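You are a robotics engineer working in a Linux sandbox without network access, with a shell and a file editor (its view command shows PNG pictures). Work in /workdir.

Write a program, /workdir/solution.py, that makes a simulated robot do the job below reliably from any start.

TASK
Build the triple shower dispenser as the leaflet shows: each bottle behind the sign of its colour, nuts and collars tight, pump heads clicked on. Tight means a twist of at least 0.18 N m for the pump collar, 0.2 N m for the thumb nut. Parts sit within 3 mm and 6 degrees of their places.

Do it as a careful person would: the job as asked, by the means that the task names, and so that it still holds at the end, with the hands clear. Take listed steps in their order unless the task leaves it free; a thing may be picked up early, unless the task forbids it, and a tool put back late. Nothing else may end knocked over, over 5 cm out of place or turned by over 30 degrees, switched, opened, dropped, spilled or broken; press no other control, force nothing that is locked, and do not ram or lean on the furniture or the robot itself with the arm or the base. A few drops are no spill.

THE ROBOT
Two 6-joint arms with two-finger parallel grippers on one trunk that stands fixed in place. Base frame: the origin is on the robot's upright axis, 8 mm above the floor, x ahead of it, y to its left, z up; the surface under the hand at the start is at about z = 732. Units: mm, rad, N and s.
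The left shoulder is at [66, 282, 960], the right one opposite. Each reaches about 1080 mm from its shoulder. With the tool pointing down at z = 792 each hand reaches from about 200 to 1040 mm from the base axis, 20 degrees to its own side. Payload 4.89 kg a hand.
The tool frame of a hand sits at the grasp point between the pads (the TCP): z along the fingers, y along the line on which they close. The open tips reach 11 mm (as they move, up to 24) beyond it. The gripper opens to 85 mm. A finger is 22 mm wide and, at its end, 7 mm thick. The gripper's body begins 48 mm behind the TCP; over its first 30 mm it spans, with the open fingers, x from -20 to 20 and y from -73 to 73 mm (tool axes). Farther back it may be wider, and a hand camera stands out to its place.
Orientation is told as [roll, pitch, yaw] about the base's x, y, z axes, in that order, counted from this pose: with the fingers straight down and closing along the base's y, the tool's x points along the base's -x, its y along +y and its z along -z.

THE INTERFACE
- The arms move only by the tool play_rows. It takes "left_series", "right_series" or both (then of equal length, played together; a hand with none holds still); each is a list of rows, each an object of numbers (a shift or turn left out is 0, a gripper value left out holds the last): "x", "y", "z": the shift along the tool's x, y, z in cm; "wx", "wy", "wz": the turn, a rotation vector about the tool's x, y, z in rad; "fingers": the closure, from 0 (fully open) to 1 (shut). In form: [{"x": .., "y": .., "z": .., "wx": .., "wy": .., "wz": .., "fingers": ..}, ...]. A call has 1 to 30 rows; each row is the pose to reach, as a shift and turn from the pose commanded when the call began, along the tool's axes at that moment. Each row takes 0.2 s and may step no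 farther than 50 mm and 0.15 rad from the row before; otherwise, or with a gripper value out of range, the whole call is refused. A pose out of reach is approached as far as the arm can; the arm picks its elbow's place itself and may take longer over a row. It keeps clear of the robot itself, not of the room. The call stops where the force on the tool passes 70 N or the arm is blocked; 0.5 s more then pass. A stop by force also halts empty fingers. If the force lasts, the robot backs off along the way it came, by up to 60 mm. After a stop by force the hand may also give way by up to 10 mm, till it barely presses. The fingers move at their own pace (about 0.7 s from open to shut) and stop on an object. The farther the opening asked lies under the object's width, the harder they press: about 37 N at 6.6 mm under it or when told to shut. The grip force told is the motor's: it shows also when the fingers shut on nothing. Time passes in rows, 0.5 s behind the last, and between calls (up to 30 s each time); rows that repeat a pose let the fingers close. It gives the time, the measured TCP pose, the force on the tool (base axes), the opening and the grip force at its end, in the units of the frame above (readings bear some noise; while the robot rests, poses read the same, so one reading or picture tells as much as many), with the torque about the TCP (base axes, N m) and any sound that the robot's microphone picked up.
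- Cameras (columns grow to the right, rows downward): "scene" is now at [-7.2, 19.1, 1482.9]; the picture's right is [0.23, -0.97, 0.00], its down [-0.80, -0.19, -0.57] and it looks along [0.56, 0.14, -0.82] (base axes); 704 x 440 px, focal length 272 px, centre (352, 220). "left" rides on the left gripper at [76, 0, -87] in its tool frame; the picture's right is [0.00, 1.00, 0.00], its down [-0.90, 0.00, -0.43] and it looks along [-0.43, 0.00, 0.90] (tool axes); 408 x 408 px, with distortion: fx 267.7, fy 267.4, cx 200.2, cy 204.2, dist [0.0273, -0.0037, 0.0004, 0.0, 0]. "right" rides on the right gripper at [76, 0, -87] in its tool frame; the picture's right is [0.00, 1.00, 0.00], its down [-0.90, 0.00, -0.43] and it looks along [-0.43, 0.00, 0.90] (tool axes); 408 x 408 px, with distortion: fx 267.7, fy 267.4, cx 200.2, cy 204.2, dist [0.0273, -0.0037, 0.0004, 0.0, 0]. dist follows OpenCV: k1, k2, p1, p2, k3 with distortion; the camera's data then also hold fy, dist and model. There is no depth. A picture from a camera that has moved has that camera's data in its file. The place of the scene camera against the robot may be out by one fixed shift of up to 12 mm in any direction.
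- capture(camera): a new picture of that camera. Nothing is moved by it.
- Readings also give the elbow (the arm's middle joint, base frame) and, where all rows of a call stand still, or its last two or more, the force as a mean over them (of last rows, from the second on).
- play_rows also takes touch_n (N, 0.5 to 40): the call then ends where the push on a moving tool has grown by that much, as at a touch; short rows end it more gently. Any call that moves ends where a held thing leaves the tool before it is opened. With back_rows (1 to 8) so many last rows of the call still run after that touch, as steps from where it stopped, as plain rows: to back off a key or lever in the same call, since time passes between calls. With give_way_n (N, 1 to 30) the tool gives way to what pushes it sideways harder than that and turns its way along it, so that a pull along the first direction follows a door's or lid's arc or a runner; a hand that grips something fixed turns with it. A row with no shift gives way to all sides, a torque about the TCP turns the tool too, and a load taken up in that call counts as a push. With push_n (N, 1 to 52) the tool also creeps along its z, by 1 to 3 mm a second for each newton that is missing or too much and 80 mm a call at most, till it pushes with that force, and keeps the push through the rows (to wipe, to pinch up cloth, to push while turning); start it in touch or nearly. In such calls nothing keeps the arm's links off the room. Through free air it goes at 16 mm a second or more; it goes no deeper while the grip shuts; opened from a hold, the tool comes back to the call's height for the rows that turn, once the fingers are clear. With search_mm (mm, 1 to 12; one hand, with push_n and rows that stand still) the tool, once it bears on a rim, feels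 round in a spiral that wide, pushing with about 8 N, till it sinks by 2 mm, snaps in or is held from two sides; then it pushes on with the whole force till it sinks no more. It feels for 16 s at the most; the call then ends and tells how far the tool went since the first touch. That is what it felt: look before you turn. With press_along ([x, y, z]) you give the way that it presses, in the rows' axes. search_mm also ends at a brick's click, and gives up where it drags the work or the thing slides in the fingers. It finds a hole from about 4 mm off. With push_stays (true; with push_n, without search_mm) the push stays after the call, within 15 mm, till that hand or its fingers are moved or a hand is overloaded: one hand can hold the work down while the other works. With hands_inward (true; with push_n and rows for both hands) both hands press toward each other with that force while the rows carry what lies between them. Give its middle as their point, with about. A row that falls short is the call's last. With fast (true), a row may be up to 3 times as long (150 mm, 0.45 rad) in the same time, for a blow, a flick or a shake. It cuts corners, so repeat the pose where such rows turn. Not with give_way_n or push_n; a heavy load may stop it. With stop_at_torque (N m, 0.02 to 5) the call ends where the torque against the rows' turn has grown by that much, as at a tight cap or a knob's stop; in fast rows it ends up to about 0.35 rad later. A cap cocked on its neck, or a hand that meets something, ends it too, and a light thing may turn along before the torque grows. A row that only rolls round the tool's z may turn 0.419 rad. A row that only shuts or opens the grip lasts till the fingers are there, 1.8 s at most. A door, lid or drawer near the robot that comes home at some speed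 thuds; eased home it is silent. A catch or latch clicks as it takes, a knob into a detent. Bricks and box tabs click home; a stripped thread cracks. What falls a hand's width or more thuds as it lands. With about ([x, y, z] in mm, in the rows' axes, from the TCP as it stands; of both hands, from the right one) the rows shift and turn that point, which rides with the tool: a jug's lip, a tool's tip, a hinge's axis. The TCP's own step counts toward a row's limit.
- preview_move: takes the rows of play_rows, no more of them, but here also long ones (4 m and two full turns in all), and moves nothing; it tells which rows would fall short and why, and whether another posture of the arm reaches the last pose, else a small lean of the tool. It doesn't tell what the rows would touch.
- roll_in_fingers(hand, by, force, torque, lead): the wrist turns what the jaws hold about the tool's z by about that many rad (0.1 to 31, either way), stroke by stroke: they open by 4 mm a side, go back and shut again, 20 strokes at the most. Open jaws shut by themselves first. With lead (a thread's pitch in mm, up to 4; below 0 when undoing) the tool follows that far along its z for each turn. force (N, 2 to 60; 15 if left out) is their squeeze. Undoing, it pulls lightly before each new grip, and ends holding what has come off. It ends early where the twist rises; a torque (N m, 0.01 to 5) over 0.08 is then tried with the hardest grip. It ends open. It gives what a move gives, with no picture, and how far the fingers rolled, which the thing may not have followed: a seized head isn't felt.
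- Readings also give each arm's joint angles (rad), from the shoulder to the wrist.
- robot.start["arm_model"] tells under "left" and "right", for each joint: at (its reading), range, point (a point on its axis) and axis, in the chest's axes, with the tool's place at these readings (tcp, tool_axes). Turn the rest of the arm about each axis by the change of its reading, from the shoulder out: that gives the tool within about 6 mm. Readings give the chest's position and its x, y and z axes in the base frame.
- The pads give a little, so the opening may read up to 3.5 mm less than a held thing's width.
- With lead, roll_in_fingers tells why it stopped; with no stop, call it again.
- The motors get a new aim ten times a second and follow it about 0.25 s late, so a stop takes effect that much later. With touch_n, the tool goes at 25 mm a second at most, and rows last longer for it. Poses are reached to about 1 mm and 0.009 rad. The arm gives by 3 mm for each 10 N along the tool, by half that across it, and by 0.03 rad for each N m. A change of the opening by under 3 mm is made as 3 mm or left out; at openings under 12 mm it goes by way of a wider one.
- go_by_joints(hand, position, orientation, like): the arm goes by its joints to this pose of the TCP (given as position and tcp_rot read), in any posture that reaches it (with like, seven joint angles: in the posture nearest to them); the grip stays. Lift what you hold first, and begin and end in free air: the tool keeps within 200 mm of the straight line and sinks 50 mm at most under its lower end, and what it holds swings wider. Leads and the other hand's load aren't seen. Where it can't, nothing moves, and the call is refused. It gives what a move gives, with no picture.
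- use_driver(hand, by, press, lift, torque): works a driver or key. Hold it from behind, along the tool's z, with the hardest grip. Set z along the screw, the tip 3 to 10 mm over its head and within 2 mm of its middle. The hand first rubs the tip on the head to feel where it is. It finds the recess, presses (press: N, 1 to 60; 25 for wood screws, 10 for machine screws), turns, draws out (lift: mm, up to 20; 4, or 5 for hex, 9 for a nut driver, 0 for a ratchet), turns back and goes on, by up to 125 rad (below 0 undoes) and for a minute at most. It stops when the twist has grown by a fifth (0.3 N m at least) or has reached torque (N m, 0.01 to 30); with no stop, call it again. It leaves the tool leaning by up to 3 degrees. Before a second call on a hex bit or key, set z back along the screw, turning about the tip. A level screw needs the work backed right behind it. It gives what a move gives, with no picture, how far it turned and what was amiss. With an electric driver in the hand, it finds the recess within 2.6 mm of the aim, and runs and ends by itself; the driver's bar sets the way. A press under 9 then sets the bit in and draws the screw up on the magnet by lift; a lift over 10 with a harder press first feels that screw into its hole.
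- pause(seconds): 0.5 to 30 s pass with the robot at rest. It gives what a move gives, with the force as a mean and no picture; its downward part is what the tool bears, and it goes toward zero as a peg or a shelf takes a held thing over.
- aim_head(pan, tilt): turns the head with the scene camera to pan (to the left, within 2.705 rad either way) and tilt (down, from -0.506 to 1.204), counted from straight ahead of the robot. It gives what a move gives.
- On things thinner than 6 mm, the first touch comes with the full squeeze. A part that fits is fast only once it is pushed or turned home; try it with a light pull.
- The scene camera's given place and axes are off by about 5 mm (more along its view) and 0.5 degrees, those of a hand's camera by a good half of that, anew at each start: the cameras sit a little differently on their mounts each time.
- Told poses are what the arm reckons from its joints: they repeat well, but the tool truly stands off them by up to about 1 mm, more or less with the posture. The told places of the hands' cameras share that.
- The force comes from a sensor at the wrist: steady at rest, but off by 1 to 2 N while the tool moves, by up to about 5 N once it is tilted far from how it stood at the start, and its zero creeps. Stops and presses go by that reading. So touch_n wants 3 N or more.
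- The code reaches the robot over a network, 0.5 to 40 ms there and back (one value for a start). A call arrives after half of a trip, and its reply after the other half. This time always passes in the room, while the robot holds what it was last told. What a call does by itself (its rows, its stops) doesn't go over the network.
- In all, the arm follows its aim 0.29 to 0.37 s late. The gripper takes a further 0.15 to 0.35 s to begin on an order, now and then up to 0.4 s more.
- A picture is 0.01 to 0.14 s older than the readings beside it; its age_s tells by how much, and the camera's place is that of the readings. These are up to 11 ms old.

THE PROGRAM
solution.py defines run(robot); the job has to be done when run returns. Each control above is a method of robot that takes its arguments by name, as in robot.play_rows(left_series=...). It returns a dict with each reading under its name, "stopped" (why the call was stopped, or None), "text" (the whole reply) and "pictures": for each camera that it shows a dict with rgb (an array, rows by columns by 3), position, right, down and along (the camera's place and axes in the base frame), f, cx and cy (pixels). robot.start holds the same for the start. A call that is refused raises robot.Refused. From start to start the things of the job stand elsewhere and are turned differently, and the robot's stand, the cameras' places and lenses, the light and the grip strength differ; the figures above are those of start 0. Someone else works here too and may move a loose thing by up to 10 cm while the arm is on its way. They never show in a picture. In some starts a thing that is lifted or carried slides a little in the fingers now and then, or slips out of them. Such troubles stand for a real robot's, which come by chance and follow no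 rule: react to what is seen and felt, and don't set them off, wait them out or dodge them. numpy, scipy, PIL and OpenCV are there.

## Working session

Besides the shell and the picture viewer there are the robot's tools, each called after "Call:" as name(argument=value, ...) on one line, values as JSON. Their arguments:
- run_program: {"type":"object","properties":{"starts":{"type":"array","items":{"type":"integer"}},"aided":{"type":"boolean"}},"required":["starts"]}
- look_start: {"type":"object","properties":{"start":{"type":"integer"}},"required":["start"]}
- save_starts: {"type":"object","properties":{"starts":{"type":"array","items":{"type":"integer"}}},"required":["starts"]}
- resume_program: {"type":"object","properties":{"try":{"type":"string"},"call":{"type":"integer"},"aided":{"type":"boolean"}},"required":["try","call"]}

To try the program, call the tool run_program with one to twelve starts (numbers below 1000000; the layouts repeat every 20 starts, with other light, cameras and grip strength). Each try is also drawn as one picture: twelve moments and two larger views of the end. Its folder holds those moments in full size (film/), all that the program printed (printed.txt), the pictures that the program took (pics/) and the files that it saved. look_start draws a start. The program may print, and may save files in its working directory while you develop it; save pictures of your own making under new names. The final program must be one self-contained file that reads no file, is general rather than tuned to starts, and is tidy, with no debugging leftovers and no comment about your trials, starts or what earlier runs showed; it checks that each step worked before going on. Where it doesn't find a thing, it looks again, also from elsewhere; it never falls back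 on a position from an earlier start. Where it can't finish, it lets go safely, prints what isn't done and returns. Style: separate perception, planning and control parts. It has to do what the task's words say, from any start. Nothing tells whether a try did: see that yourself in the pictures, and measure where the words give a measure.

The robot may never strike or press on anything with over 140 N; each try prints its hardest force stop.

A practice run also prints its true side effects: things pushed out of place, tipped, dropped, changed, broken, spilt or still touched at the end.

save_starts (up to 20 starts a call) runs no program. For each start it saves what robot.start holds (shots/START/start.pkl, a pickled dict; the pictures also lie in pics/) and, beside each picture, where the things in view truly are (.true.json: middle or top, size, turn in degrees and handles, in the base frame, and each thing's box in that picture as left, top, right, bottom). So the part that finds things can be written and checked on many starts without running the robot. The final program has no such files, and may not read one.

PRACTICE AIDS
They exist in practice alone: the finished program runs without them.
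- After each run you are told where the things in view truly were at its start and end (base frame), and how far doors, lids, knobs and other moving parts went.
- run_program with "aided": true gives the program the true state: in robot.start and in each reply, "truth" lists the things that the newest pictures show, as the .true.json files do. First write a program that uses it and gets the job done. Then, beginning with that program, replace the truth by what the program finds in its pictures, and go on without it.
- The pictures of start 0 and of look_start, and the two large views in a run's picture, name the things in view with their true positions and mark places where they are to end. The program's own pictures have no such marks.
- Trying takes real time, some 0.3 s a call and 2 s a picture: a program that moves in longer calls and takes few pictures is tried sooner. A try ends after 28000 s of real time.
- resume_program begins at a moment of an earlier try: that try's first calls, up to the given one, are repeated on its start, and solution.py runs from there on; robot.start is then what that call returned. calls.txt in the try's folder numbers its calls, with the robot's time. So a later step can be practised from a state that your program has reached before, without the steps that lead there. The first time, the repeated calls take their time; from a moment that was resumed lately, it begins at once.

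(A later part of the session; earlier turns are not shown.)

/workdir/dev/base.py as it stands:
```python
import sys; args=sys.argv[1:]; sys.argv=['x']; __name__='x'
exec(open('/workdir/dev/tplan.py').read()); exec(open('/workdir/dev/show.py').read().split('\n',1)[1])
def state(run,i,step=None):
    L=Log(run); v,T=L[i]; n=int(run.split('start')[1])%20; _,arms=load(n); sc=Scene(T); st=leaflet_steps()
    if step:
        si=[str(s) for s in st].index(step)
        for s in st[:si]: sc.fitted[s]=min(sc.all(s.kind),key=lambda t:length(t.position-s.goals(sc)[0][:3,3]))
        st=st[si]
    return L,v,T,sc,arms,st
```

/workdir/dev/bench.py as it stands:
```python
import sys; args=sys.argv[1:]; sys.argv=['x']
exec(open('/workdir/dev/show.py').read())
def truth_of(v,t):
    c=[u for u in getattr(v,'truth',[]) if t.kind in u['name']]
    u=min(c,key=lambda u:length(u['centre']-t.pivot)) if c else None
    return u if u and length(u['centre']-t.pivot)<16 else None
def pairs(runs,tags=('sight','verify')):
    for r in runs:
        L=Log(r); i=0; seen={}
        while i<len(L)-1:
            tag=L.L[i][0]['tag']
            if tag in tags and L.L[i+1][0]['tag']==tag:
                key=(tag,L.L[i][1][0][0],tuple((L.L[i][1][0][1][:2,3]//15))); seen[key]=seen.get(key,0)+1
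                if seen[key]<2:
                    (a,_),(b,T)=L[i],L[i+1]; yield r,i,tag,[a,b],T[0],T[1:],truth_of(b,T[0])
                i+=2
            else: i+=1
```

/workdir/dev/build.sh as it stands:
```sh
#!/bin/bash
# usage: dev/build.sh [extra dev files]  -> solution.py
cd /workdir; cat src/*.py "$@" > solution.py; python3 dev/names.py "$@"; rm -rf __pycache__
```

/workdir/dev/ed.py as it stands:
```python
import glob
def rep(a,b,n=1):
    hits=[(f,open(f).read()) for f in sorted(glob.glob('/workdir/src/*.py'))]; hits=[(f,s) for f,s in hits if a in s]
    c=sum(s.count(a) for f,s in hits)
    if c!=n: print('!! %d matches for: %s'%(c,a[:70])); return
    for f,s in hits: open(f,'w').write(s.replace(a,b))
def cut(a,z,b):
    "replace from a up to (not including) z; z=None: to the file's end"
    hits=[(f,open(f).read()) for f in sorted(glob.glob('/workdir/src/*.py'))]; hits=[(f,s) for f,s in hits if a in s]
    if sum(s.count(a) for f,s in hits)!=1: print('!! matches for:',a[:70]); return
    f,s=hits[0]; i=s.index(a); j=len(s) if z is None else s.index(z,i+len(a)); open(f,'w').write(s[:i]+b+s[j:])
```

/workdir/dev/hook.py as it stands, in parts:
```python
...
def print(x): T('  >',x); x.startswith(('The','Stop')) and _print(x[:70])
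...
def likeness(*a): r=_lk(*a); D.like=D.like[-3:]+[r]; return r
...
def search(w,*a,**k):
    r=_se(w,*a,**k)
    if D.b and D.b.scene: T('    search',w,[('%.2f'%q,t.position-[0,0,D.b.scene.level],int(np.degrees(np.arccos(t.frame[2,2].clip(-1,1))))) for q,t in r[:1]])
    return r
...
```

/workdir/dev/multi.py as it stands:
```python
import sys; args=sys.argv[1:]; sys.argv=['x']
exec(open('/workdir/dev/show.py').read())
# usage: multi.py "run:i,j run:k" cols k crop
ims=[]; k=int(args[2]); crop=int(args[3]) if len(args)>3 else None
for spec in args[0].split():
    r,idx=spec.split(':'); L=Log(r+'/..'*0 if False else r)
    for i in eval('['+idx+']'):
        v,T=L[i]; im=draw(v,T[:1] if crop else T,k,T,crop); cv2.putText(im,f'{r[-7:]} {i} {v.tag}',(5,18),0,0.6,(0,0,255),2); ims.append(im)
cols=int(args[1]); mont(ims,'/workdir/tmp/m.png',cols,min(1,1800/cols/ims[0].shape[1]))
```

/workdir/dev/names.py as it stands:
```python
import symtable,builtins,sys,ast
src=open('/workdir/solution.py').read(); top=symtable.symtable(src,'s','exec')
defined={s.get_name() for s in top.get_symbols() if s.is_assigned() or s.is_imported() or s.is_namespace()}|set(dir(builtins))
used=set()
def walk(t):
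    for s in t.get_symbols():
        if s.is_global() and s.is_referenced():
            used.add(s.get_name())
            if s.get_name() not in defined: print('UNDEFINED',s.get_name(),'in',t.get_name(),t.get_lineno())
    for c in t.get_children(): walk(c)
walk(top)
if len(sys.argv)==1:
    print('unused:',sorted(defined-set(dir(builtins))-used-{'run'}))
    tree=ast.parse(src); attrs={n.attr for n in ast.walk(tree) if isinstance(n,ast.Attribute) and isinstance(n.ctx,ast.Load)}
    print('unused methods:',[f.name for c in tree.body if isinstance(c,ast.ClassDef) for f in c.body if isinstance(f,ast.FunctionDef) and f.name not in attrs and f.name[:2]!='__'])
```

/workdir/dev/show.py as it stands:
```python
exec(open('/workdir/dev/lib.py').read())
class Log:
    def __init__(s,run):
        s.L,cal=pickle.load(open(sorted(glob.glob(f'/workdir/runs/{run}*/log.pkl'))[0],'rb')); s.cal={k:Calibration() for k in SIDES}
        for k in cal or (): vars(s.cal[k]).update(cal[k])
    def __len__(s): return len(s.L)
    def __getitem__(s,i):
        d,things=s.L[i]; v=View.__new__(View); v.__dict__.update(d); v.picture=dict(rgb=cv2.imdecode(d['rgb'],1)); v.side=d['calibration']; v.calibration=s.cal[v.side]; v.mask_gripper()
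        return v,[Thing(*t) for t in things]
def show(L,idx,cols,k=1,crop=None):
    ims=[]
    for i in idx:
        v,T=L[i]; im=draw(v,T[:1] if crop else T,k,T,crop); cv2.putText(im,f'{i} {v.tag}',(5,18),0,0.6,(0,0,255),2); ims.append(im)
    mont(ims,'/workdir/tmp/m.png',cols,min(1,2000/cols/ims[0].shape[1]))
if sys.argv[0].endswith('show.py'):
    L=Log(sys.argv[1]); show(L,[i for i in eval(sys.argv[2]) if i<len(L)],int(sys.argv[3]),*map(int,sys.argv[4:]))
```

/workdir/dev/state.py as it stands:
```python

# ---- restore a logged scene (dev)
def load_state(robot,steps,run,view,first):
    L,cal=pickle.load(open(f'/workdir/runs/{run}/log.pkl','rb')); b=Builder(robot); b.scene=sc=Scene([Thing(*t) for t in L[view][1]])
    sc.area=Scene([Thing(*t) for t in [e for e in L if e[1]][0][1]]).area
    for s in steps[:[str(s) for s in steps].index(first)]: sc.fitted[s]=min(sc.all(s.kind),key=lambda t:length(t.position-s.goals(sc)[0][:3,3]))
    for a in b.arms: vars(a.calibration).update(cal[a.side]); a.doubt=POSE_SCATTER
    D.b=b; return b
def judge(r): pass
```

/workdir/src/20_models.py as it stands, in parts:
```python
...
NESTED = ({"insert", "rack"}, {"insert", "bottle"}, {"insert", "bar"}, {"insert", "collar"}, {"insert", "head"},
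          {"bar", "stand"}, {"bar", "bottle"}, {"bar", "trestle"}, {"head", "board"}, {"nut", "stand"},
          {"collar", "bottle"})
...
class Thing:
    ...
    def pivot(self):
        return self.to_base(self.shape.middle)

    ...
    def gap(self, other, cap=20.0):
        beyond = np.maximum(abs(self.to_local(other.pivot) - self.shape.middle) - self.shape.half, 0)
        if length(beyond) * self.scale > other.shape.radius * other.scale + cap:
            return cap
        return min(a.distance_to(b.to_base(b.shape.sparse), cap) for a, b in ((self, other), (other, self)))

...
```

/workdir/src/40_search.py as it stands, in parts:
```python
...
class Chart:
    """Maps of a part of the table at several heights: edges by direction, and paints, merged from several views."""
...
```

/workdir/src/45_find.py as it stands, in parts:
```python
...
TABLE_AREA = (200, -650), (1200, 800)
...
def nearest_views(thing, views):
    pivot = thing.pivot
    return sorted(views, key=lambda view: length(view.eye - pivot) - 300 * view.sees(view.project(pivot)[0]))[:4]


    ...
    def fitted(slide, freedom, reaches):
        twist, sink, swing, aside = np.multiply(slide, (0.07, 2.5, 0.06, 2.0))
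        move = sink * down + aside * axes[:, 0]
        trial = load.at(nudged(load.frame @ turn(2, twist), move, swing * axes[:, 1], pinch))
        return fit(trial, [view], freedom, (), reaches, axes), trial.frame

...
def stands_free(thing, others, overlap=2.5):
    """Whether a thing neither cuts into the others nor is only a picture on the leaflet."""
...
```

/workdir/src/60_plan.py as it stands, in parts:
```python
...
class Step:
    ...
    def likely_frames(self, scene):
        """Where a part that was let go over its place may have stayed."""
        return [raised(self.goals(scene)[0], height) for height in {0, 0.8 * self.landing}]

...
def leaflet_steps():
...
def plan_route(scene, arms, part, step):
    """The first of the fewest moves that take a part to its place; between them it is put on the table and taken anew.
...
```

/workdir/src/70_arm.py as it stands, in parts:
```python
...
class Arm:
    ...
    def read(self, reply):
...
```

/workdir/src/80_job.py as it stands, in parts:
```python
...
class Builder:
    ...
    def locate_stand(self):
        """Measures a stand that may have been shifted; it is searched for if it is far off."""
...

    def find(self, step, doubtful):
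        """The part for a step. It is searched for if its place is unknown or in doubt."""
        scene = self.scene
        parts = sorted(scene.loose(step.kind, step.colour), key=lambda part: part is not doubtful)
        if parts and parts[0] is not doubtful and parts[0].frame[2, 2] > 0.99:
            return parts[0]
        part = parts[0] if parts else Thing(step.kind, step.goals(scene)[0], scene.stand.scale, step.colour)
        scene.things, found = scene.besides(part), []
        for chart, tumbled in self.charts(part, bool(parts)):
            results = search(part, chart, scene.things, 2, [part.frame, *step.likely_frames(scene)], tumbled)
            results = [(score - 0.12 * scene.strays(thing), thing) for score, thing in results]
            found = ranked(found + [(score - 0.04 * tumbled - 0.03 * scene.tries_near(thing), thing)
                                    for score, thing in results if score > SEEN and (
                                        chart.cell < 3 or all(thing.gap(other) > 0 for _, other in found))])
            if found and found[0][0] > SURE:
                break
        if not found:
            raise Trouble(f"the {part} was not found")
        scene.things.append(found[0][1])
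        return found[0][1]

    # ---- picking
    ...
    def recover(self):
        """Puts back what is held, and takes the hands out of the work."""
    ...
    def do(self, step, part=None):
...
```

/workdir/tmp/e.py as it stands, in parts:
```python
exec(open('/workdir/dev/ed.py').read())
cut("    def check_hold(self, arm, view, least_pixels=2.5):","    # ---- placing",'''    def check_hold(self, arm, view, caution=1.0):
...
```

View /workdir/runs/060_start244/film.png

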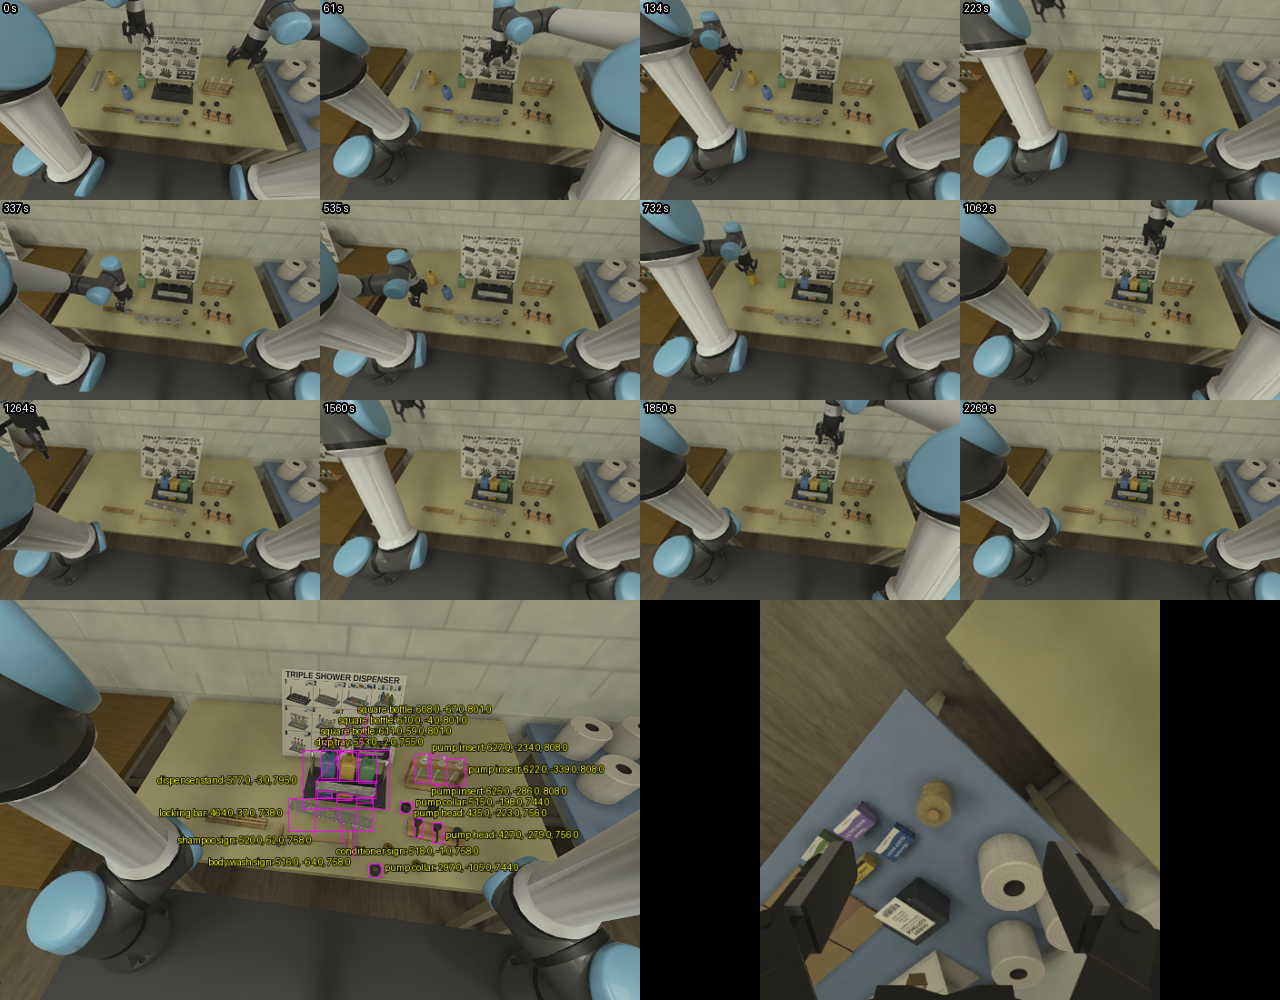

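```bash
cd /workdir && cat src/40_search.py; sed -n '/^def plausibility/,/^def find_stand/p' src/45_find.py | head -150
```

```text
# =============================================================================
# PERCEPTION: searching the table, and calibrating the cameras
# =============================================================================
DIRECTIONS = 8


def likeness(thing, views, others=()):
    """How well a thing's outline and paint agree with the views, from 0 to 1."""
    found, total = 0.0, 1e-6
    for view in views:
        outline = Outline(thing, view, others)
        if outline.rim.any():
            inside = [(outline.pixels - way * outline.normals)[outline.rim] for way in (2, 4)]
            found += outline.sizes[outline.rim] @ view.painted(thing.paint, inside).max(0)
            total += outline.sizes[outline.rim].sum()
    return agreement(thing, views, others) * ramp(found / total, 0.0, 0.5)


class Chart:
    """Maps of a part of the table at several heights: edges by direction, and paints, merged from several views."""

    def __init__(self, views, level, low, high, cell):
        self.views, self.level, self.low, self.cell = views, level, np.array(low, float), cell
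        self.size = np.ceil((np.array(high) - low) / cell).astype(int)
        self.margin = round(120 / cell)
        self.features = [self._features(view) for view in views]
        self.layers = {}

    def _features(self, view):
        """The weighted maps of what one view shows of the table, and the cell at their corner."""
        xs, ys = (self.low[i] + self.cell * np.arange(-self.margin, self.size[i] + self.margin) for i in (0, 1))
        points = np.stack(np.broadcast_arrays(xs, ys[:, None], self.level), -1)
        pixels, depth = view.project(points)
        shown = cv2.erode((view.sees(pixels) & (depth > 30)).astype(np.uint8), None)
        left, top, width, height = cv2.boundingRect(shown)
        window = np.s_[top:top + height + 1, left:left + width + 1]
        points, pixels, shown = points[window], pixels[window], shown[window]
        rgb = sample(cv2.GaussianBlur(view.rgb, (0, 0), 0.7), pixels)
        tone = np.log(rgb + 0.25 * view.white.astype(np.float32))
        tone = 2 * tone - tone.mean(2, keepdims=True)
        dx, dy = cv2.Sobel(tone, -1, 1, 0, scale=0.25), cv2.Sobel(tone, -1, 0, 1, scale=0.25)
        xx, xy, yy = ((a * b).mean(2) for a, b in ((dx, dx), (dx, dy), (dy, dy)))
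        angles = np.arange(DIRECTIONS, dtype=np.float32) * 2 * PI / DIRECTIONS
        edges = ((xx - yy)[..., None] * np.cos(angles) + 2 * xy[..., None] * np.sin(angles))
        edges = np.maximum(edges / (xx + yy + 0.06 ** 2)[..., None], 0) ** 2
        edges = 0.5 * edges + 0.5 * cv2.dilate(edges, None)
        weight = shown * ((view.eye[2] - self.level) / length(points - view.eye) ** 2 * 400) ** 3
        maps = np.dstack([edges, *(view.painted(paint, pixels) for paint in PAINTS), np.ones_like(xx)])
        return maps * weight[..., None].astype(np.float32), np.array([left, top]) - self.margin

    def layer(self, height):
        height = 6 * round(height / 6)
        if height not in self.layers:
            total = 0
            for view, (features, corner) in zip(self.views, self.features):
                zoom = (view.eye[2] - self.level) / (view.eye[2] - self.level - height)
                offset = (view.eye[:2] - self.low) / self.cell * (1 - zoom) - corner
                total += cv2.warpAffine(features, np.column_stack([np.eye(2) * zoom, offset]),
                                        self.size.tolist(), flags=cv2.INTER_LINEAR | cv2.WARP_INVERSE_MAP)
            total *= 255 / (total[..., -1:] + 0.002)
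            maps = np.moveaxis(total[..., :-1], -1, 0).astype(np.uint8)
            maps[:, [0, -1]] = maps[:, :, [0, -1]] = 0
            self.layers[height] = maps
        return self.layers[height]

    def probes(self, thing, count=60):
        """Points on the thing's outline as seen from above, with their normals and a point just inside each."""
        shape, axes = thing.shape, thing.frame[:3, :3]
        up_a, up_b = shape.normal_a @ axes[2] > 0.05, shape.normal_b @ axes[2] > 0.05
        index = np.flatnonzero(((up_a != up_b) | (shape.sharp & up_a)) & (abs(shape.tangents @ axes[2]) < 0.95))
        index = index[~shape.hides(thing.to_local(thing.pivot + 3000 * UP), shape.points[index])]
        edges = np.cumsum(shape.sizes[index])
        index = index[np.searchsorted(edges, (np.arange(count) * 0.618 % 1) * edges[-1])]
        inside = shape.points[index] - 1.8 * (shape.normal_a + shape.normal_b)[index]
        normals = bearing(shape.tangents[index] @ axes.T) + PI / 2
        return thing.to_base(shape.points[index]), normals, thing.to_base(inside), shape.owner[index] >= 0

    def candidates(self, thing, count):
        """The likeliest places of a thing that keeps its height and tilt, but may be anywhere and turned any way."""
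        points, normals, insides, solid = self.probes(thing)
        middle = thing.pivot
        extent = length((points - middle)[:, :2]).max()
        paint = DIRECTIONS + PAINTS.index(thing.paint)
        first = np.argmax(solid)
        painted = self.layer(insides[first, 2] - self.level)[paint] > 50
        found = []
        for yaw in np.linspace(0, 2 * PI, int(np.ceil(2 * PI * extent / (1.6 * self.cell))), endpoint=False):
            spin = turn(2, yaw)[:2, :2] / self.cell
            direction = np.round((normals + yaw) / PI * DIRECTIONS).astype(int) % DIRECTIONS

            def lookup(point, channel):
                column, row = np.clip(cells + np.round(spin @ (point - middle)[:2]).astype(int), 0, self.size - 1).T
                return self.layer(point[2] - self.level)[channel, row, column] / 255

            cells = np.argwhere(painted & (self.layer(points[first, 2] - self.level)[direction[first]] > 25))[:, ::-1]
            cells = cells - np.round(spin @ (points[first] - middle)[:2]).astype(int)
            edge_sum, paint_sum = np.zeros((2, len(cells)))
            for i in range(len(points)):
                edge_sum += lookup(points[i], direction[i])
                paint_sum += lookup(insides[i], paint) if solid[i] else 0
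                if i in (7, 19, len(points) - 1):
                    best = np.argsort(-edge_sum * (paint_sum + 1))[:{7: 1500, 19: 200}.get(i, 8 * count)]
                    cells, edge_sum, paint_sum = cells[best], edge_sum[best], paint_sum[best]
            scores = edge_sum / len(points) * np.sqrt(paint_sum / solid.sum())
            found.append(np.column_stack([scores, self.low + cells * self.cell, np.full(len(cells), yaw)]))
        found, places = np.vstack(found), []
        while len(found) and len(places) < count:
            score, x, y, yaw = found[found[:, 0].argmax()]
            places.append((score, nudged(thing.frame, (x - middle[0], y - middle[1], 0), yaw * UP, middle)))
            found = found[(length(found[:, 1:3] - (x, y)) > 12)]
        return places


class Pads:
    """The edges of a hand's open finger pads, in a blend of several of its pictures that washes out the scene."""
    SHAPE = Shape([block(11, 3.5, -25, 11, y=y) for y in (-46.05, 46.05)], step=1.0)

    def __init__(self, views):
        first, blend = views[0], np.percentile([view.rgb for view in views], 70, axis=0)
        self.view = View(dict(first.picture, rgb=blend), first.told_tool, first.opening, first.calibration)

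    def outline(self):
        outline = Outline(Thing("pads", self.view.tool, 1.0, shape=self.SHAPE), self.view, masked=False)
        x, y, z = self.SHAPE.points[outline.index].T
        outline.sizes = outline.sizes * (outline.rim & (abs(y) < 43) & (z > -22) & ((abs(x) < 8) | (z < 8)))
        return outline

    def rough_mount(self):
        """Tries all shifts of the camera for the one that has the pads' outline dark inside and light outside."""
        def contrast(shifts):
            pixels = view.project(points - (shifts @ view.camera[:3, :3].T)[:, None])[0]
            return np.minimum(sample(light, pixels + 2 * normals) - sample(light, pixels - 2 * normals), 0.8).sum(1)

        view = self.view
        view.calibration.mount = np.eye(4)
        outline, light = self.outline(), np.log(view.rgb.mean(2) + 5)
        points, normals = outline.points[outline.sizes > 0], outline.normals[outline.sizes > 0]
        shifts = np.array(list(itertools.product(np.arange(-10, 10.1, 0.8), repeat=3)))
        view.calibration.mount = pose(shifts[np.hstack([contrast(some) for some in np.split(shifts, 26)]).argmax()])


def calibrate(stand, views, pads, reaches):
    """Adjusts the stand's place and size, the cameras' mounts and the offset between the arms together."""
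    freedom = np.r_[5, 5, 10, 0.1, 0.05, 1, 1, 1, np.tile([3, 3, 3, 0.007, 0.007, 0.007], 2)]
    hands = {pair.view.calibration: (sign, slice(first, first + 6))
             for pair, sign, first in zip(pads, (1, -1), (8, 14))}
    for reach in reaches:
        normal, pull = np.eye(20), np.zeros(20)
        pull[5:8] = -pads[0].view.calibration.offset[:3, 3]
        for index, outline in enumerate([Outline(stand, view) for view in views] + [pair.outline() for pair in pads]):
            on_stand, view = index < len(views), outline.view
            offsets, weights = outline.evidence(reach if on_stand else min(reach, 3))
            gradients, axes, (sign, columns) = outline.gradients(), view.camera[:3, :3], hands[view.calibration]
            rows = np.zeros((len(offsets), 20))
            rows[:, columns] = -np.hstack([gradients @ axes, np.cross(outline.points - view.eye, gradients) @ axes])
            if on_stand:
                levers = outline.points - stand.position
                rows[:, :8] = np.column_stack([gradients, np.cross(levers, gradients)[:, 2],
                                               (levers * gradients).sum(1), -sign * gradients])
            rows, weights = rows * freedom, weights * (1 if on_stand else 10)
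            normal += rows.T @ (rows * weights[:, None])
            pull += rows.T @ (weights * offsets)
        step = np.linalg.solve(normal, pull) * freedom
        stand.frame = nudged(stand.frame, step[:3], step[3] * UP)
        stand.scale *= 1 + step[4]
        for calibration, (sign, columns) in hands.items():
            calibration.offset = nudged(calibration.offset, sign * step[5:8])
            calibration.mount = calibration.mount @ nudged(np.eye(4), *np.split(step[columns], 2))


def plausibility(thing, others, level):
    """Less than 1 where a thing would be sunk in the table, or would hover or lean with nothing to bear it."""
    def rests_so(frame, down, rise):
        slanted = abs(down[2]) < 0.99 and thing.kind != "sign"
        return -frame[2, :3] @ down > (0.99 if slanted else 0.998) and abs(height - rise) < 2.5

    height = thing.heights[0] - level
    at_rest = any(rests_so(frame, unit(np.array(down)), rise)
                  for down, rise in RESTS.get(thing.kind, [(-UP, 0)]) for frame in alike(thing.kind, thing.frame))
    return (height > -2.5) * (1.0 if at_rest or any(thing.gap(other) < 4 for other in others) else 0.85)


def settle(thing, views, others, level):
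    """Polishes a fit, with a shift, another height or a tilt where that suits better. Gives likeness and thing."""
    def tried(frame, freedom, reaches, doubt):
        trial = thing.at(frame)
        fit(trial, views, freedom, others, reaches)
        return (likeness(trial, views, others) - doubt) * plausibility(trial, others, level), trial

    best = likeness(thing, views, others) * plausibility(thing, others, level), thing
    if SYMMETRY.get(thing.kind, 2) == 2:
        for direction in unit(np.cross(UP, thing.frame[:3, 0])), thing.frame[:3, 0]:
            best = ranked([best] + [tried(nudged(best[1].frame, direction * way), ON_TABLE, (3, 2, 2), 0.002)
                                    for way in (-9, -6, -3, 3, 6, 9)])[0]
    if thing.kind in ("nut", "collar"):
        flipped = nudged(thing.frame, spin=PI * thing.frame[:3, 0], about=thing.pivot)
        best = ranked([best, tried(flipped, ON_TABLE, MEDIUM, 0.02 * thing.frame[2, 2])])[0]
    if thing.kind in RESTS:
        for freedom, doubt in ((UPRIGHT, 0.004), (ANY_WAY, 0.04)):
            trials = [tried(best[1].frame, freedom, reaches, doubt) for reaches in (FINE, MEDIUM, WIDE)]
            best = ranked([best, *trials])[0]
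    if thing.kind == "sign" and best[1].frame[2, 2] < 0.9:
        right_way_up(best[1], views)
    return best


def find_slide(load, view, caution):
    """The frame of a held part where it has turned, sunk, swung or shifted between the pads; else None.

    Small slides are tried one kind at a time. Where none of them suits, large ones are tried in all combinations.
    """
    def fitted(slide, freedom, reaches):
        twist, sink, swing, aside = np.multiply(slide, (0.07, 2.5, 0.06, 2.0))
        move = sink * down + aside * axes[:, 0]
        trial = load.at(nudged(load.frame @ turn(2, twist), move, swing * axes[:, 1], pinch))
        return fit(trial, [view], freedom, (), reaches, axes), trial.frame

    def tried(slide):
        score, frame = fitted(slide, (0.2, 0.2, 0.2, 0.003, 0.008, 0.02), (3, 2))
        return score - caution * (slide != 0) @ (0.04, 0.05, 0.07, 0.08) - 0.008 * abs(slide).sum(), slide, frame

    axes, pinch = view.tool[:3, :3], apply(view.tool, (tip_depth(view.opening) - 5) * UP)
    down = axes[2, 1] * axes[:, 1] - UP
    best = tried(np.zeros(4))
    for way, steps in 2 * list(zip(np.eye(4), (range(-6, 7), range(-1, 4), range(-4, 5), range(-2, 3)))):
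        if best[0] < 1 - 0.12 * caution:
            best = ranked([tried(best[1] * (1 - way) + step * way) for step in steps])[0]
    if best[0] < 0.65:
        slides = itertools.product(range(-4, 5, 2), (-2, 0, 2), range(-10, 11, 2), range(-4, 5, 2))
        score, frame = ranked([fitted(slide, (1.5, 0.2, 1.5, 0.003, 0.07, 0.05), (5, 3, 2)) for slide in slides])[0]
        if score > max(best[0] + 0.25, 0.75):
            return frame
    return best[2] if best[1].any() else None


def share_carried(load, before, after):
    """The share of the edges, off the hand and its load, that have stayed put in the picture while the hand moved."""
    def slopes(view):
        return np.dstack(np.gradient(cv2.GaussianBlur(view.tones, (0, 0), 1.5), axis=(0, 1)))

    outline = cv2.convexHull(after.project(load.to_base(load.shape.corners))[0].round().astype(np.int32))
    clear = cv2.erode(cv2.fillConvexPoly(after.clear.copy(), outline, 0), np.ones((17, 17), np.uint8))
    first, second = slopes(before)[clear > 0], slopes(after)[clear > 0]
    edges = length(first) > 5
    return (length(second - first) < 0.5 * length(first))[edges].sum() / (edges.sum() + 500)


def right_way_up(sign, views):
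    """Turns the model of a fallen sign so that the print lies in its upper half."""
    lighter = 0.0
    for view in views:
        facing = unit(sign.to_local(view.eye))[1]
        bands = [[(x, 2 * np.sign(facing), 14 + way * z) for x in range(-19, 20) for z in (2.5, 3.7, 4.9)]
                 for way in (1, -1)]
        pixels = view.project(sign.to_base(bands))[0]
        shown = (view.painted(sign.paint, pixels) > 0.3).all(0)
        upper, lower = np.log(sample(view.rgb, pixels).mean(2) + 3)
        lighter += facing ** 2 * shown @ np.clip(upper - lower, -0.3, 0.3)
    if lighter > 0:
        sign.frame = sign.place(z=28) @ turn(1, PI)


def tumbled_rests(kind):
    """Attitudes and heights in which a part may have come to lie on or against other things."""
    turns = np.arange(0, 2 * PI / SYMMETRY[kind], PI / 4)
    downs = [(np.sin(tilt) * np.cos(angle), np.sin(tilt) * np.sin(angle), -np.cos(tilt))
             for tilt in np.arange(1, 8) * PI / 8 for angle in turns]
    return list(itertools.product([-UP, UP] + downs, (0, 10, 20, 33, 100)))


def stands_free(thing, others, overlap=2.5):
    """Whether a thing neither cuts into the others nor is only a picture on the leaflet."""
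    def clashes(other):
        if other.kind == "leaflet" and (abs(other.to_local(thing.pivot) - (0, 300, 0)) < (220, 300, 300)).all():
            return True
        return {thing.kind, other.kind} not in NESTED and thing.gap(other) <= -overlap

    return not any(map(clashes, others))


def search(wanted, chart, others, count=1, guesses=(), tumbled=False):
    """The likeliest things of the wanted kind on a chart that are none of the others, each with its likeness."""
    def same(thing, other):
        return length(thing.pivot - other.pivot) < 2 and abs(thing.frame[2, 2] - other.frame[2, 2]) < 0.01

    fixture, seats = SEATS.get(wanted.kind, (None, ()))
    frames = list(guesses) + [other.place(*seat) for other in others if other.kind == fixture for seat in seats]
    for index, (down, height) in enumerate(RESTS.get(wanted.kind, [(-UP, 0)])):
        places = chart.candidates(wanted.resting(down, chart.level + height * wanted.scale), count + 12)
        frames += [frame for _, frame in places if stands_free(wanted.at(frame), others)][:count + 2 * (index == 0)]
    if tumbled:
        places = ranked([place for down, height in tumbled_rests(wanted.kind)
                         for place in chart.candidates(wanted.resting(down, chart.level + height * wanted.scale), 5)])
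        frames += itertools.islice((frame for _, frame in places if stands_free(wanted.at(frame), others, 6.0)), 40)
    rough = []
    for thing in map(wanted.at, frames):
        views = nearest_views(thing, chart.views)
        fit(thing, views, ANY_WAY if tumbled else ON_TABLE, others, WIDE[2:] if tumbled else (6, 4, 3, 2))
        if stands_free(thing, others, 4.0) and not any(same(thing, other) for _, other, _ in rough):
            rough.append((likeness(thing, views, others) + 0.02 * thing.frame[2, 2], thing, views))
    found = []
    settled = [settle(thing, views, others, chart.level) for _, thing, views in ranked(rough)[:2 * count + 1]]
    for score, thing in ranked([(score + 0.02 * (thing.frame[2, 2] - 1), thing) for score, thing in settled]):
        if len(found) < count and stands_free(thing, others + [other for _, other in found]):
            found.append((score, thing))
    return found


def find_kind(kind, colour, count, chart, others):
    """The things of one kind on a chart. They have the size of the others, but for the peg board."""
    found = [result for scale in ((0.88, 0.94, 1.0) if kind == "board" else (others[0].scale,))
             for result in search(Thing(kind, np.eye(4), scale, colour), chart, others, count)]
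    return [thing for score, thing in ranked(found)[:count] if score > 0.3]


def find_kit(stand, leaflet, views):
    """All that the views show on the table."""
    things = [stand, leaflet]
    chart = Chart(views, stand.position[2], *TABLE_AREA, 3.0)
    for kind, colour, count in KIT:
```

```bash
cd /workdir && python3 dev/multi.py "060_start244:105,106,107,119,120,121" 3 1; ls dev
```

```text
base.py
base0.py
bench.py
build.sh
drops.py
e1.py
e2.py
e3.py
e4.py
e5.py
e6.py
e7.py
e8.py
e8a.py
e9.py
ed.py
heads.py
hook.py
lib.py
meas.py
mkstate.py
mont.py
multi.py
names.py
sec.sh
sets.py
show.py
slides.py
state.py
sum.sh
talong.py
tcal.py
tdet.py
tdrop.py
tfind.py
thead.py
thold.py
tkit.py
tleaf.py
tmem.py
tmpmodel.py
tplan.py
trelay.py
troute.py
tslide.py
tslide2.py
views.py
x_board.py
x_col.py
x_col2.py
x_col3.py
x_col4.py
x_col5.py
x_feel.py
x_head.py
x_jam.py
x_nut.py
x_prep.py
x_reach.py
x_sec.py
x_slide.py
x_tight.py
```

View /workdir/tmp/m.png

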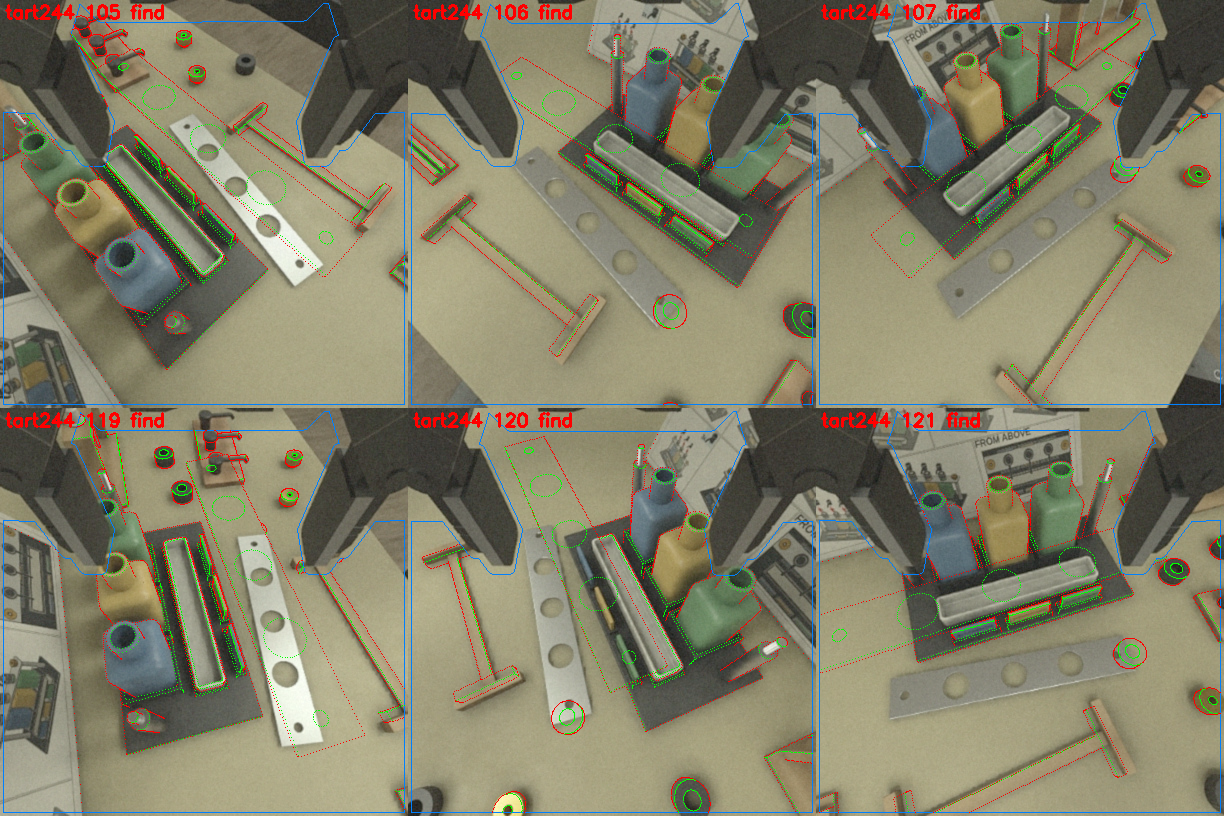

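```bash
cd /workdir && sed -n '/^class Outline/,$p' src/30_vision.py; cat dev/tfind.py
```

```text
class Outline:
    """The edge points of a thing that one view shows."""

    def __init__(self, thing, view, others=(), masked=True):
        shape, eye = thing.shape, thing.to_local(view.eye)
        sight = eye - shape.points
        front_a, front_b = (sight * shape.normal_a).sum(1) > 0, (sight * shape.normal_b).sum(1) > 0
        index = np.flatnonzero((front_a != front_b) | (shape.sharp & front_a))
        points = thing.to_base(shape.points[index])
        pixels, depth = view.project(points)
        keep = (depth > 20) & (view.sees(pixels) if masked else True)
        if keep.any():
            keep[keep] = ~shape.hides(eye, shape.points[index[keep]])
        for other in others:
            if other is not thing and keep.any():
                keep[keep] = ~other.hides(view.eye, points[keep])
        index, points, pixels, depth = index[keep], points[keep], pixels[keep], depth[keep]
        axes = thing.frame[:3, :3]
        along = view.project(points + 0.5 * shape.tangents[index] @ axes.T)[0] - pixels
        normals = unit(along)[:, ::-1] * (1, -1)
        outward = view.project(points + 0.5 * (shape.normal_a + shape.normal_b)[index] @ axes.T)[0] - pixels
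        self.normals = normals * np.where((normals * outward).sum(1) < 0, -1, 1)[:, None]
        self.index, self.points, self.pixels, self.depth = index, points, pixels, depth
        self.thing, self.view, self.rim = thing, view, (front_a != front_b)[index]
        self.sizes = 2 * length(along) * shape.sizes[index] * thing.scale

    def gradients(self):
        """How many pixels each point moves along its normal for a shift of 1 mm along each base axis."""
        flat = (self.pixels - self.view.centre) / self.view.focal
        local = np.column_stack([self.normals, -(self.normals * flat).sum(1)])
        return (local * self.view.focal[0] / self.depth[:, None]) @ self.view.camera[:3, :3].T

    def match(self, reach):
        """For each point the best edge within reach: its offset (pixels), its strength, how well its paints suit."""
        if not len(self.points):
            return np.zeros((3, 0))
        steps = np.arange(-np.ceil(2 * reach) - 5, np.ceil(2 * reach) + 6) / 2
        line = self.pixels[:, None] + steps[:, None] * self.normals[:, None]
        aside = (self.normals[:, ::-1] * (1, -1))[:, None]
        tones = sum(sample(self.view.tones, line[:, 2:-2] + way * aside) for way in (-1.8, 0, 1.8)) / 3
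        strength = length(tones[:, 4:] - tones[:, :-4]) / np.sqrt(3)
        before, here, after = strength[:, :-2], strength[:, 1:-1], strength[:, 2:]
        steps = steps[5:-5]
        worth = np.sqrt(here) * np.exp(-0.7 * (steps / reach) ** 2) * ((here >= before) & (here > after))
        suits = np.ones_like(worth)
        if reach > 3:
            paint = self.view.painted(self.thing.paint, line)
            suits = 0.12 + 0.88 * self.rim[:, None] * paint[:, :-10] * (1 - 0.8 * paint[:, 10:])
        worth = worth * suits
        best = np.arange(len(worth)), worth.argmax(1)
        bend = np.maximum(2 * here[best] - before[best] - after[best], 1e-6)
        offsets = steps[best[1]] + np.clip(0.25 * (after[best] - before[best]) / bend, -0.25, 0.25)
        return offsets, here[best] * (worth[best] > 0), suits[best]

    def evidence(self, reach):
        """The offsets to the picture's edges, with a robust weight for each."""
        offsets, strength, suits = self.match(reach)
        trust = suits * strength ** 2 / (strength ** 2 + 10.0 ** 2) / (1 + (offsets / (0.38 * reach)) ** 2)
        return offsets, trust * self.sizes * np.where(self.rim, 1.0, 0.5)


def fit(thing, views, freedom, others=(), reaches=MEDIUM, axes=None, riders=()):
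    """Moves a thing, with all that rides on it, onto its edges in the views.

    The freedom tells how far it may be off, in mm and rad, along and about the given axes (else the base's).
    """
    axes = np.eye(3) if axes is None else axes
    freedom, moved = np.asarray(freedom, float), np.zeros(6)
    for reach in reaches:
        normal, pull = np.eye(6), -moved
        pivot = thing.pivot
        for view, member in itertools.product(views, (thing, *riders)):
            outline = Outline(member, view, others)
            offsets, weights = outline.evidence(reach)
            gradients = outline.gradients()
            rows = np.hstack([gradients @ axes, np.cross(outline.points - pivot, gradients) @ axes]) * freedom
            normal = normal + 0.5 * rows.T @ (rows * weights[:, None])
            pull = pull + 0.5 * rows.T @ (weights * offsets)
        step = np.linalg.solve(normal, pull)
        moved = moved + step
        move, spin = (step * freedom).reshape(2, 3) @ axes.T
        if SYMMETRY.get(thing.kind) == ANY_TURN:
            spin = spin - thing.frame[:3, 2] * (thing.frame[:3, 2] @ spin)
        for member in (thing, *riders):
            member.frame = nudged(member.frame, move, spin, pivot)
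    return agreement(thing, views, others, riders)


def agreement(thing, views, others=(), riders=()):
    """The share of a thing's visible outline that lies on edges in the pictures."""
    found, total = 0.0, 10.0
    for view, member in itertools.product(views, (thing, *riders)):
        outline = Outline(member, view, others)
        offsets, strength, _ = outline.match(2.5)
        sizes = outline.sizes * np.where(outline.rim, 1.0, 0.3)
        spread = np.hypot(0.8, 0.4 * view.focal[0] / outline.depth)
        found += sizes @ (np.clip(strength / 6 - 0.3, 0, 1) * np.exp(-0.5 * (offsets / spread) ** 2))
        total += sizes.sum()
    return found / total


exec(open('/workdir/dev/bench.py').read())
def cases(r):
    L=Log(r); i=0
    while i<len(L):
        j=i
        while j<len(L) and L.L[j][0]['tag']=='find' and L.L[j][0]['told'][2,3]<1200: j+=1
        if j>i: yield L,i,j
        i=j+1
if __name__=='__main__' and args:
  r,kind,col=args[0],args[2],(args[3:] or [None])[0]; L=Log(r); idx=eval(args[1]); V=[L[i][0] for i in idx]; T=L[idx[0]][1]; O=T[1:]; st=[t for t in O if t.kind=='stand'][0]
  c=V[0].on_level(V[0].centre,st.position[2]+10)[:2]; ch=Chart(V,st.position[2],c-180,c+180,2.0); ims=[]
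  for tb in (False,True):
    t0=time.time(); R=search(Thing(kind,np.eye(4),st.scale,col),ch,O,1+tb,(),tb); print(tb,[('%.2f'%q,t.pivot-[0,0,st.position[2]],int(np.degrees(np.arccos(t.frame[2,2].clip(-1,1))))) for q,t in R],'t%.0f'%(time.time()-t0))
```

```bash
cd /workdir && python3 - <<'EOF'
exec(open('/workdir/dev/ed.py').read())
rep('''        return {thing.kind, other.kind} not in NESTED and thing.gap(other) <= -overlap
''','''        nested = {thing.kind, other.kind} in NESTED and (other.kind != "stand" or thing.pivot[2] > other.pivot[2])
        return not nested and thing.gap(other) <= -overlap
''')
rep('''            results = search(part, chart, scene.things, 2, [part.frame, *step.likely_frames(scene)], tumbled)
''','''            guesses = [part.frame, *step.likely_frames(scene)]
            results = search(part, chart, self.still_there(chart.views), 2, guesses, tumbled)
''')
rep('''        scene.things.append(found[0][1])
        return found[0][1]
''','''        part = found[0][1]
        scene.things = [thing for thing in scene.things if stands_free(part, [thing])] + [part]
        return part
''')
rep('''    def find(self, step, doubtful):
''','''    def still_there(self, views):
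        """The things of the scene, less the loose ones that the views do not show at their places."""
        scene = self.scene
        return [thing for thing in scene.things if thing in (scene.stand, scene.leaflet, *scene.fitted.values())
                or likeness(thing, nearest_views(thing, views), scene.things) > 0.3]

    def find(self, step, doubtful):
''')
EOF
dev/build.sh; cat > /tmp/t4.py <<'EOF'
exec(open('/workdir/dev/base.py').read())
for idx in ([105,106,107],[119,120,121],range(108,116)):
  L,v,T,sc,arms,st=state('060_start244',idx[0],'bar'); p=T[0]; sc.things=[t for t in T if t.kind!='bar']; V=[L[i][0] for i in idx]
  ch=Chart(V,sc.level,p.pivot[:2]-180,p.pivot[:2]+180,2.0) if len(idx)<5 else Chart(V,sc.level,*TABLE_AREA,3.0)
  b=Builder.__new__(Builder); b.scene=sc; t0=time.time(); O=b.still_there(V); t1=time.time()
  print(' '.join('%s%.2f'%(t.kind[:3],likeness(t,nearest_views(t,V),sc.things)) for t in sc.things),'t%.1f'%(t1-t0))
  R=search(p,ch,O,2,[p.frame]); print([('%.2f'%q,t.pivot) for q,t in R])
p=R[0][1]; sc.things=[t for t in sc.things if stands_free(p,[t])]+[p]; m=plan_route(sc,arms,p,st); print(m)
EOF
python3 /tmp/t4.py | cut -c1-330
```

```text
unused: []
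unused methods: []
sta0.65 lea0.65 rac0.74 bot0.76 bot0.78 bot0.73 tra0.76 col0.04 col0.84 col0.64 nut0.64 nut0.57 hea0.46 hea0.48 hea0.56 boa0.57 ins0.00 ins0.33 ins0.49 tre0.24 sig0.76 hol0.59 sig0.77 sig0.74 t0.1
[('0.82', array([463.38,  37.12, 737.54])), ('0.82', array([463.33,  37.14, 737.8 ]))]
sta0.68 lea0.62 rac0.70 bot0.80 bot0.78 bot0.77 tra0.83 col0.04 col0.85 col0.80 nut0.65 nut0.58 hea0.46 hea0.48 hea0.00 boa0.67 ins0.60 ins0.50 ins0.00 tre0.15 sig0.85 hol0.56 sig0.83 sig0.81 t0.1
[('0.90', array([463.48,  37.05, 737.3 ])), ('0.90', array([463.48,  37.05, 737.3 ]))]
sta0.71 lea0.64 rac0.73 bot0.76 bot0.72 bot0.72 tra0.74 col0.03 col0.87 col0.87 nut0.83 nut0.72 hea0.75 hea0.75 hea0.73 boa0.81 ins0.78 ins0.74 ins0.75 tre0.70 sig0.75 hol0.83 sig0.80 sig0.75 t0.2
[('0.84', array([462.56,  37.28, 738.41])), ('0.81', array([462.76,  37.37, 739.62]))]
Move(arm=<x.A object at 0x7f9893f39940>, grasp=<x.Grasp object at 0x7f9893cba040>, goal=array([[  0.03,  -1.  ,   0.  , 610.07],
       [  1.  ,   0.03,   0.  ,  -4.34],
       [  0.  ,   0.  ,   1.  , 833.99],
       [  0.  ,   0.  ,   0.  ,   1.  ]]), lift=30, descent=np.float64(23.7745056453423), final=True)
```

```bash
cd /workdir && sed -n '481,486p' runs/060_start244/calls.txt; sed -n '657,661p' runs/050_start237/calls.txt; cat > dev/x_res.py <<'EOF'

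def _run(robot):
    steps=leaflet_steps(); run,view,name=('060_start244',102,'bar') if robot.start['t']<1000 else ('050_start237',114,'middle insert')
    b=load_state(robot,steps,run,view,name); sc=b.scene; st=steps[[str(s) for s in steps].index(name)]
    b.recover(); b.locate_stand(); b.do(st,sc.things[0])
EOF
dev/build.sh dev/hook.py dev/state.py dev/x_res.py
```

```text
481 854.5 s pause
482 854.5 s capture
483 856.7 s play_rows
484 858.4 s play_rows
485 859.4 s pause
486 861.9 s play_rows
657 1443.5 s pause
658 1443.6 s capture
659 1447.3 s play_rows
660 1448.8 s play_rows
661 1449.8 s pause
```

Call:
resume_program(try="060_start244", call=483)

```text
start 244: the program ran to its end; ended at 1090 s after 124 calls; force stops 0; side effects: none; picture: runs/061_start244/film.png
truly, at the start (base frame, mm): dispenser stand middle [577.0, -3.0, 795.0], turned -92.0 degrees; drip tray middle [624.0, 549.0, 745.0], turned 6.0 degrees; square bottle middle [509.0, 283.0, 792.0], turned -124.0 degrees; shampoo sign middle [402.0, 255.0, 755.0], turned -91.0 degrees; pump insert middle [627.0, -234.0, 808.0], turned -93.0 degrees; square bottle middle [615.0, 412.0, 792.0], turned -109.0 degrees; conditioner sign middle [405.0, 384.0, 755.0], turned -91.0 degrees; pump insert middle [625.0, -286.0, 808.0], turned -93.0 degrees; square bottle middle [619.0, 214.0, 792.0], turned -85.0 degrees; body wash sign middle [404.0, 319.0, 755.0], turned -91.0 degrees; pump insert middle [622.0, -339.0, 808.0], turned -93.0 degrees; locking bar middle [371.0, 71.0, 753.0], turned -88.0 degrees; pump collar middle [440.0, -90.0, 744.0], turned 68.0 degrees; pump head middle [435.0, -223.0, 756.0], turned -98.0 degrees; pump collar middle [515.0, -198.0, 744.0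], turned 61.0 degrees; pump head middle [427.0, -279.0, 756.0], turned -98.0 degrees
truly, at the end (base frame, mm): dispenser stand middle [577.0, -3.0, 795.0], turned -92.0 degrees; drip tray middle [553.0, -2.0, 755.0], turned -92.0 degrees; square bottle middle [611.0, 59.0, 801.0], turned 178.0 degrees; shampoo sign middle [520.0, 62.0, 758.0], turned -92.0 degrees; pump insert middle [627.0, -234.0, 808.0], turned -93.0 degrees; square bottle middle [610.0, -4.0, 801.0], turned 178.0 degrees; conditioner sign middle [518.0, -1.0, 758.0], turned -92.0 degrees; pump insert middle [625.0, -286.0, 808.0], turned -93.0 degrees; square bottle middle [608.0, -67.0, 801.0], turned -92.0 degrees; body wash sign middle [516.0, -64.0, 758.0], turned -92.0 degrees; pump insert middle [622.0, -339.0, 808.0], turned -93.0 degrees; locking bar middle [610.0, -4.0, 836.0], turned -92.0 degrees; pump collar middle [297.0, -105.0, 744.0], turned -31.0 degrees; pump head middle [435.0, -223.0, 756.0], turned -98.0 degrees; pump collar middle [515.0, -198.0, 744.0], turned 61.0 degrees; pump head middle [427.0, -279.0, 756.0], turned -98.0 degrees
```

Call:
resume_program(try="050_start237", call=659)

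```text
start 237: the program ran to its end; ended at 2610 s after 499 calls; force stops 0; side effects: none; picture: runs/062_start237/film.png
truly, at the start (base frame, mm): dispenser stand middle [643.0, 57.0, 791.0], turned 48.0 degrees; drip tray middle [463.0, 387.0, 743.0], turned 90.0 degrees; square bottle middle [817.0, 261.0, 788.0], turned -117.0 degrees; shampoo sign middle [556.0, 263.0, 752.0], turned -118.0 degrees; pump insert middle [677.0, -218.0, 804.0], turned -81.0 degrees; square bottle middle [675.0, 464.0, 788.0], turned -98.0 degrees; conditioner sign middle [616.0, 374.0, 752.0], turned -118.0 degrees; pump insert middle [685.0, -269.0, 804.0], turned -81.0 degrees; square bottle middle [741.0, 280.0, 788.0], turned -97.0 degrees; body wash sign middle [586.0, 319.0, 752.0], turned -118.0 degrees; pump insert middle [693.0, -319.0, 804.0], turned -81.0 degrees; locking bar middle [438.0, 83.0, 750.0], turned -99.0 degrees; pump collar middle [560.0, -111.0, 741.0], turned 85.0 degrees; pump head middle [478.0, -138.0, 755.0], turned -175.0 degrees; pump collar middle [606.0, -154.0, 741.0], turned 63.0 degrees; pump head middle [488.0, -230.0, 755.0], turned -81.0 degrees
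truly, at the end (base frame, mm): dispenser stand middle [643.0, 57.0, 791.0], turned 48.0 degrees; drip tray middle [661.0, 41.0, 752.0], turned 48.0 degrees; square bottle middle [579.0, 33.0, 798.0], turned -132.0 degrees; shampoo sign middle [644.0, -27.0, 756.0], turned 48.0 degrees; pump insert middle [677.0, -218.0, 804.0], turned -81.0 degrees; square bottle middle [619.0, 78.0, 798.0], turned -132.0 degrees; conditioner sign middle [686.0, 18.0, 756.0], turned 48.0 degrees; pump insert middle [578.0, 33.0, 822.0], turned -57.0 degrees; square bottle middle [661.0, 124.0, 798.0], turned -132.0 degrees; body wash sign middle [727.0, 64.0, 756.0], turned 48.0 degrees; pump insert middle [620.0, 78.0, 822.0], turned 97.0 degrees; locking bar middle [620.0, 78.0, 832.0], turned 48.0 degrees; pump collar middle [560.0, -111.0, 741.0], turned 85.0 degrees; pump head middle [478.0, -138.0, 755.0], turned -175.0 degrees; pump collar middle [606.0, -154.0, 741.0], turned 63.0 degrees; pump head middle [488.0, -230.0, 755.0], turned -81.0 degrees
```

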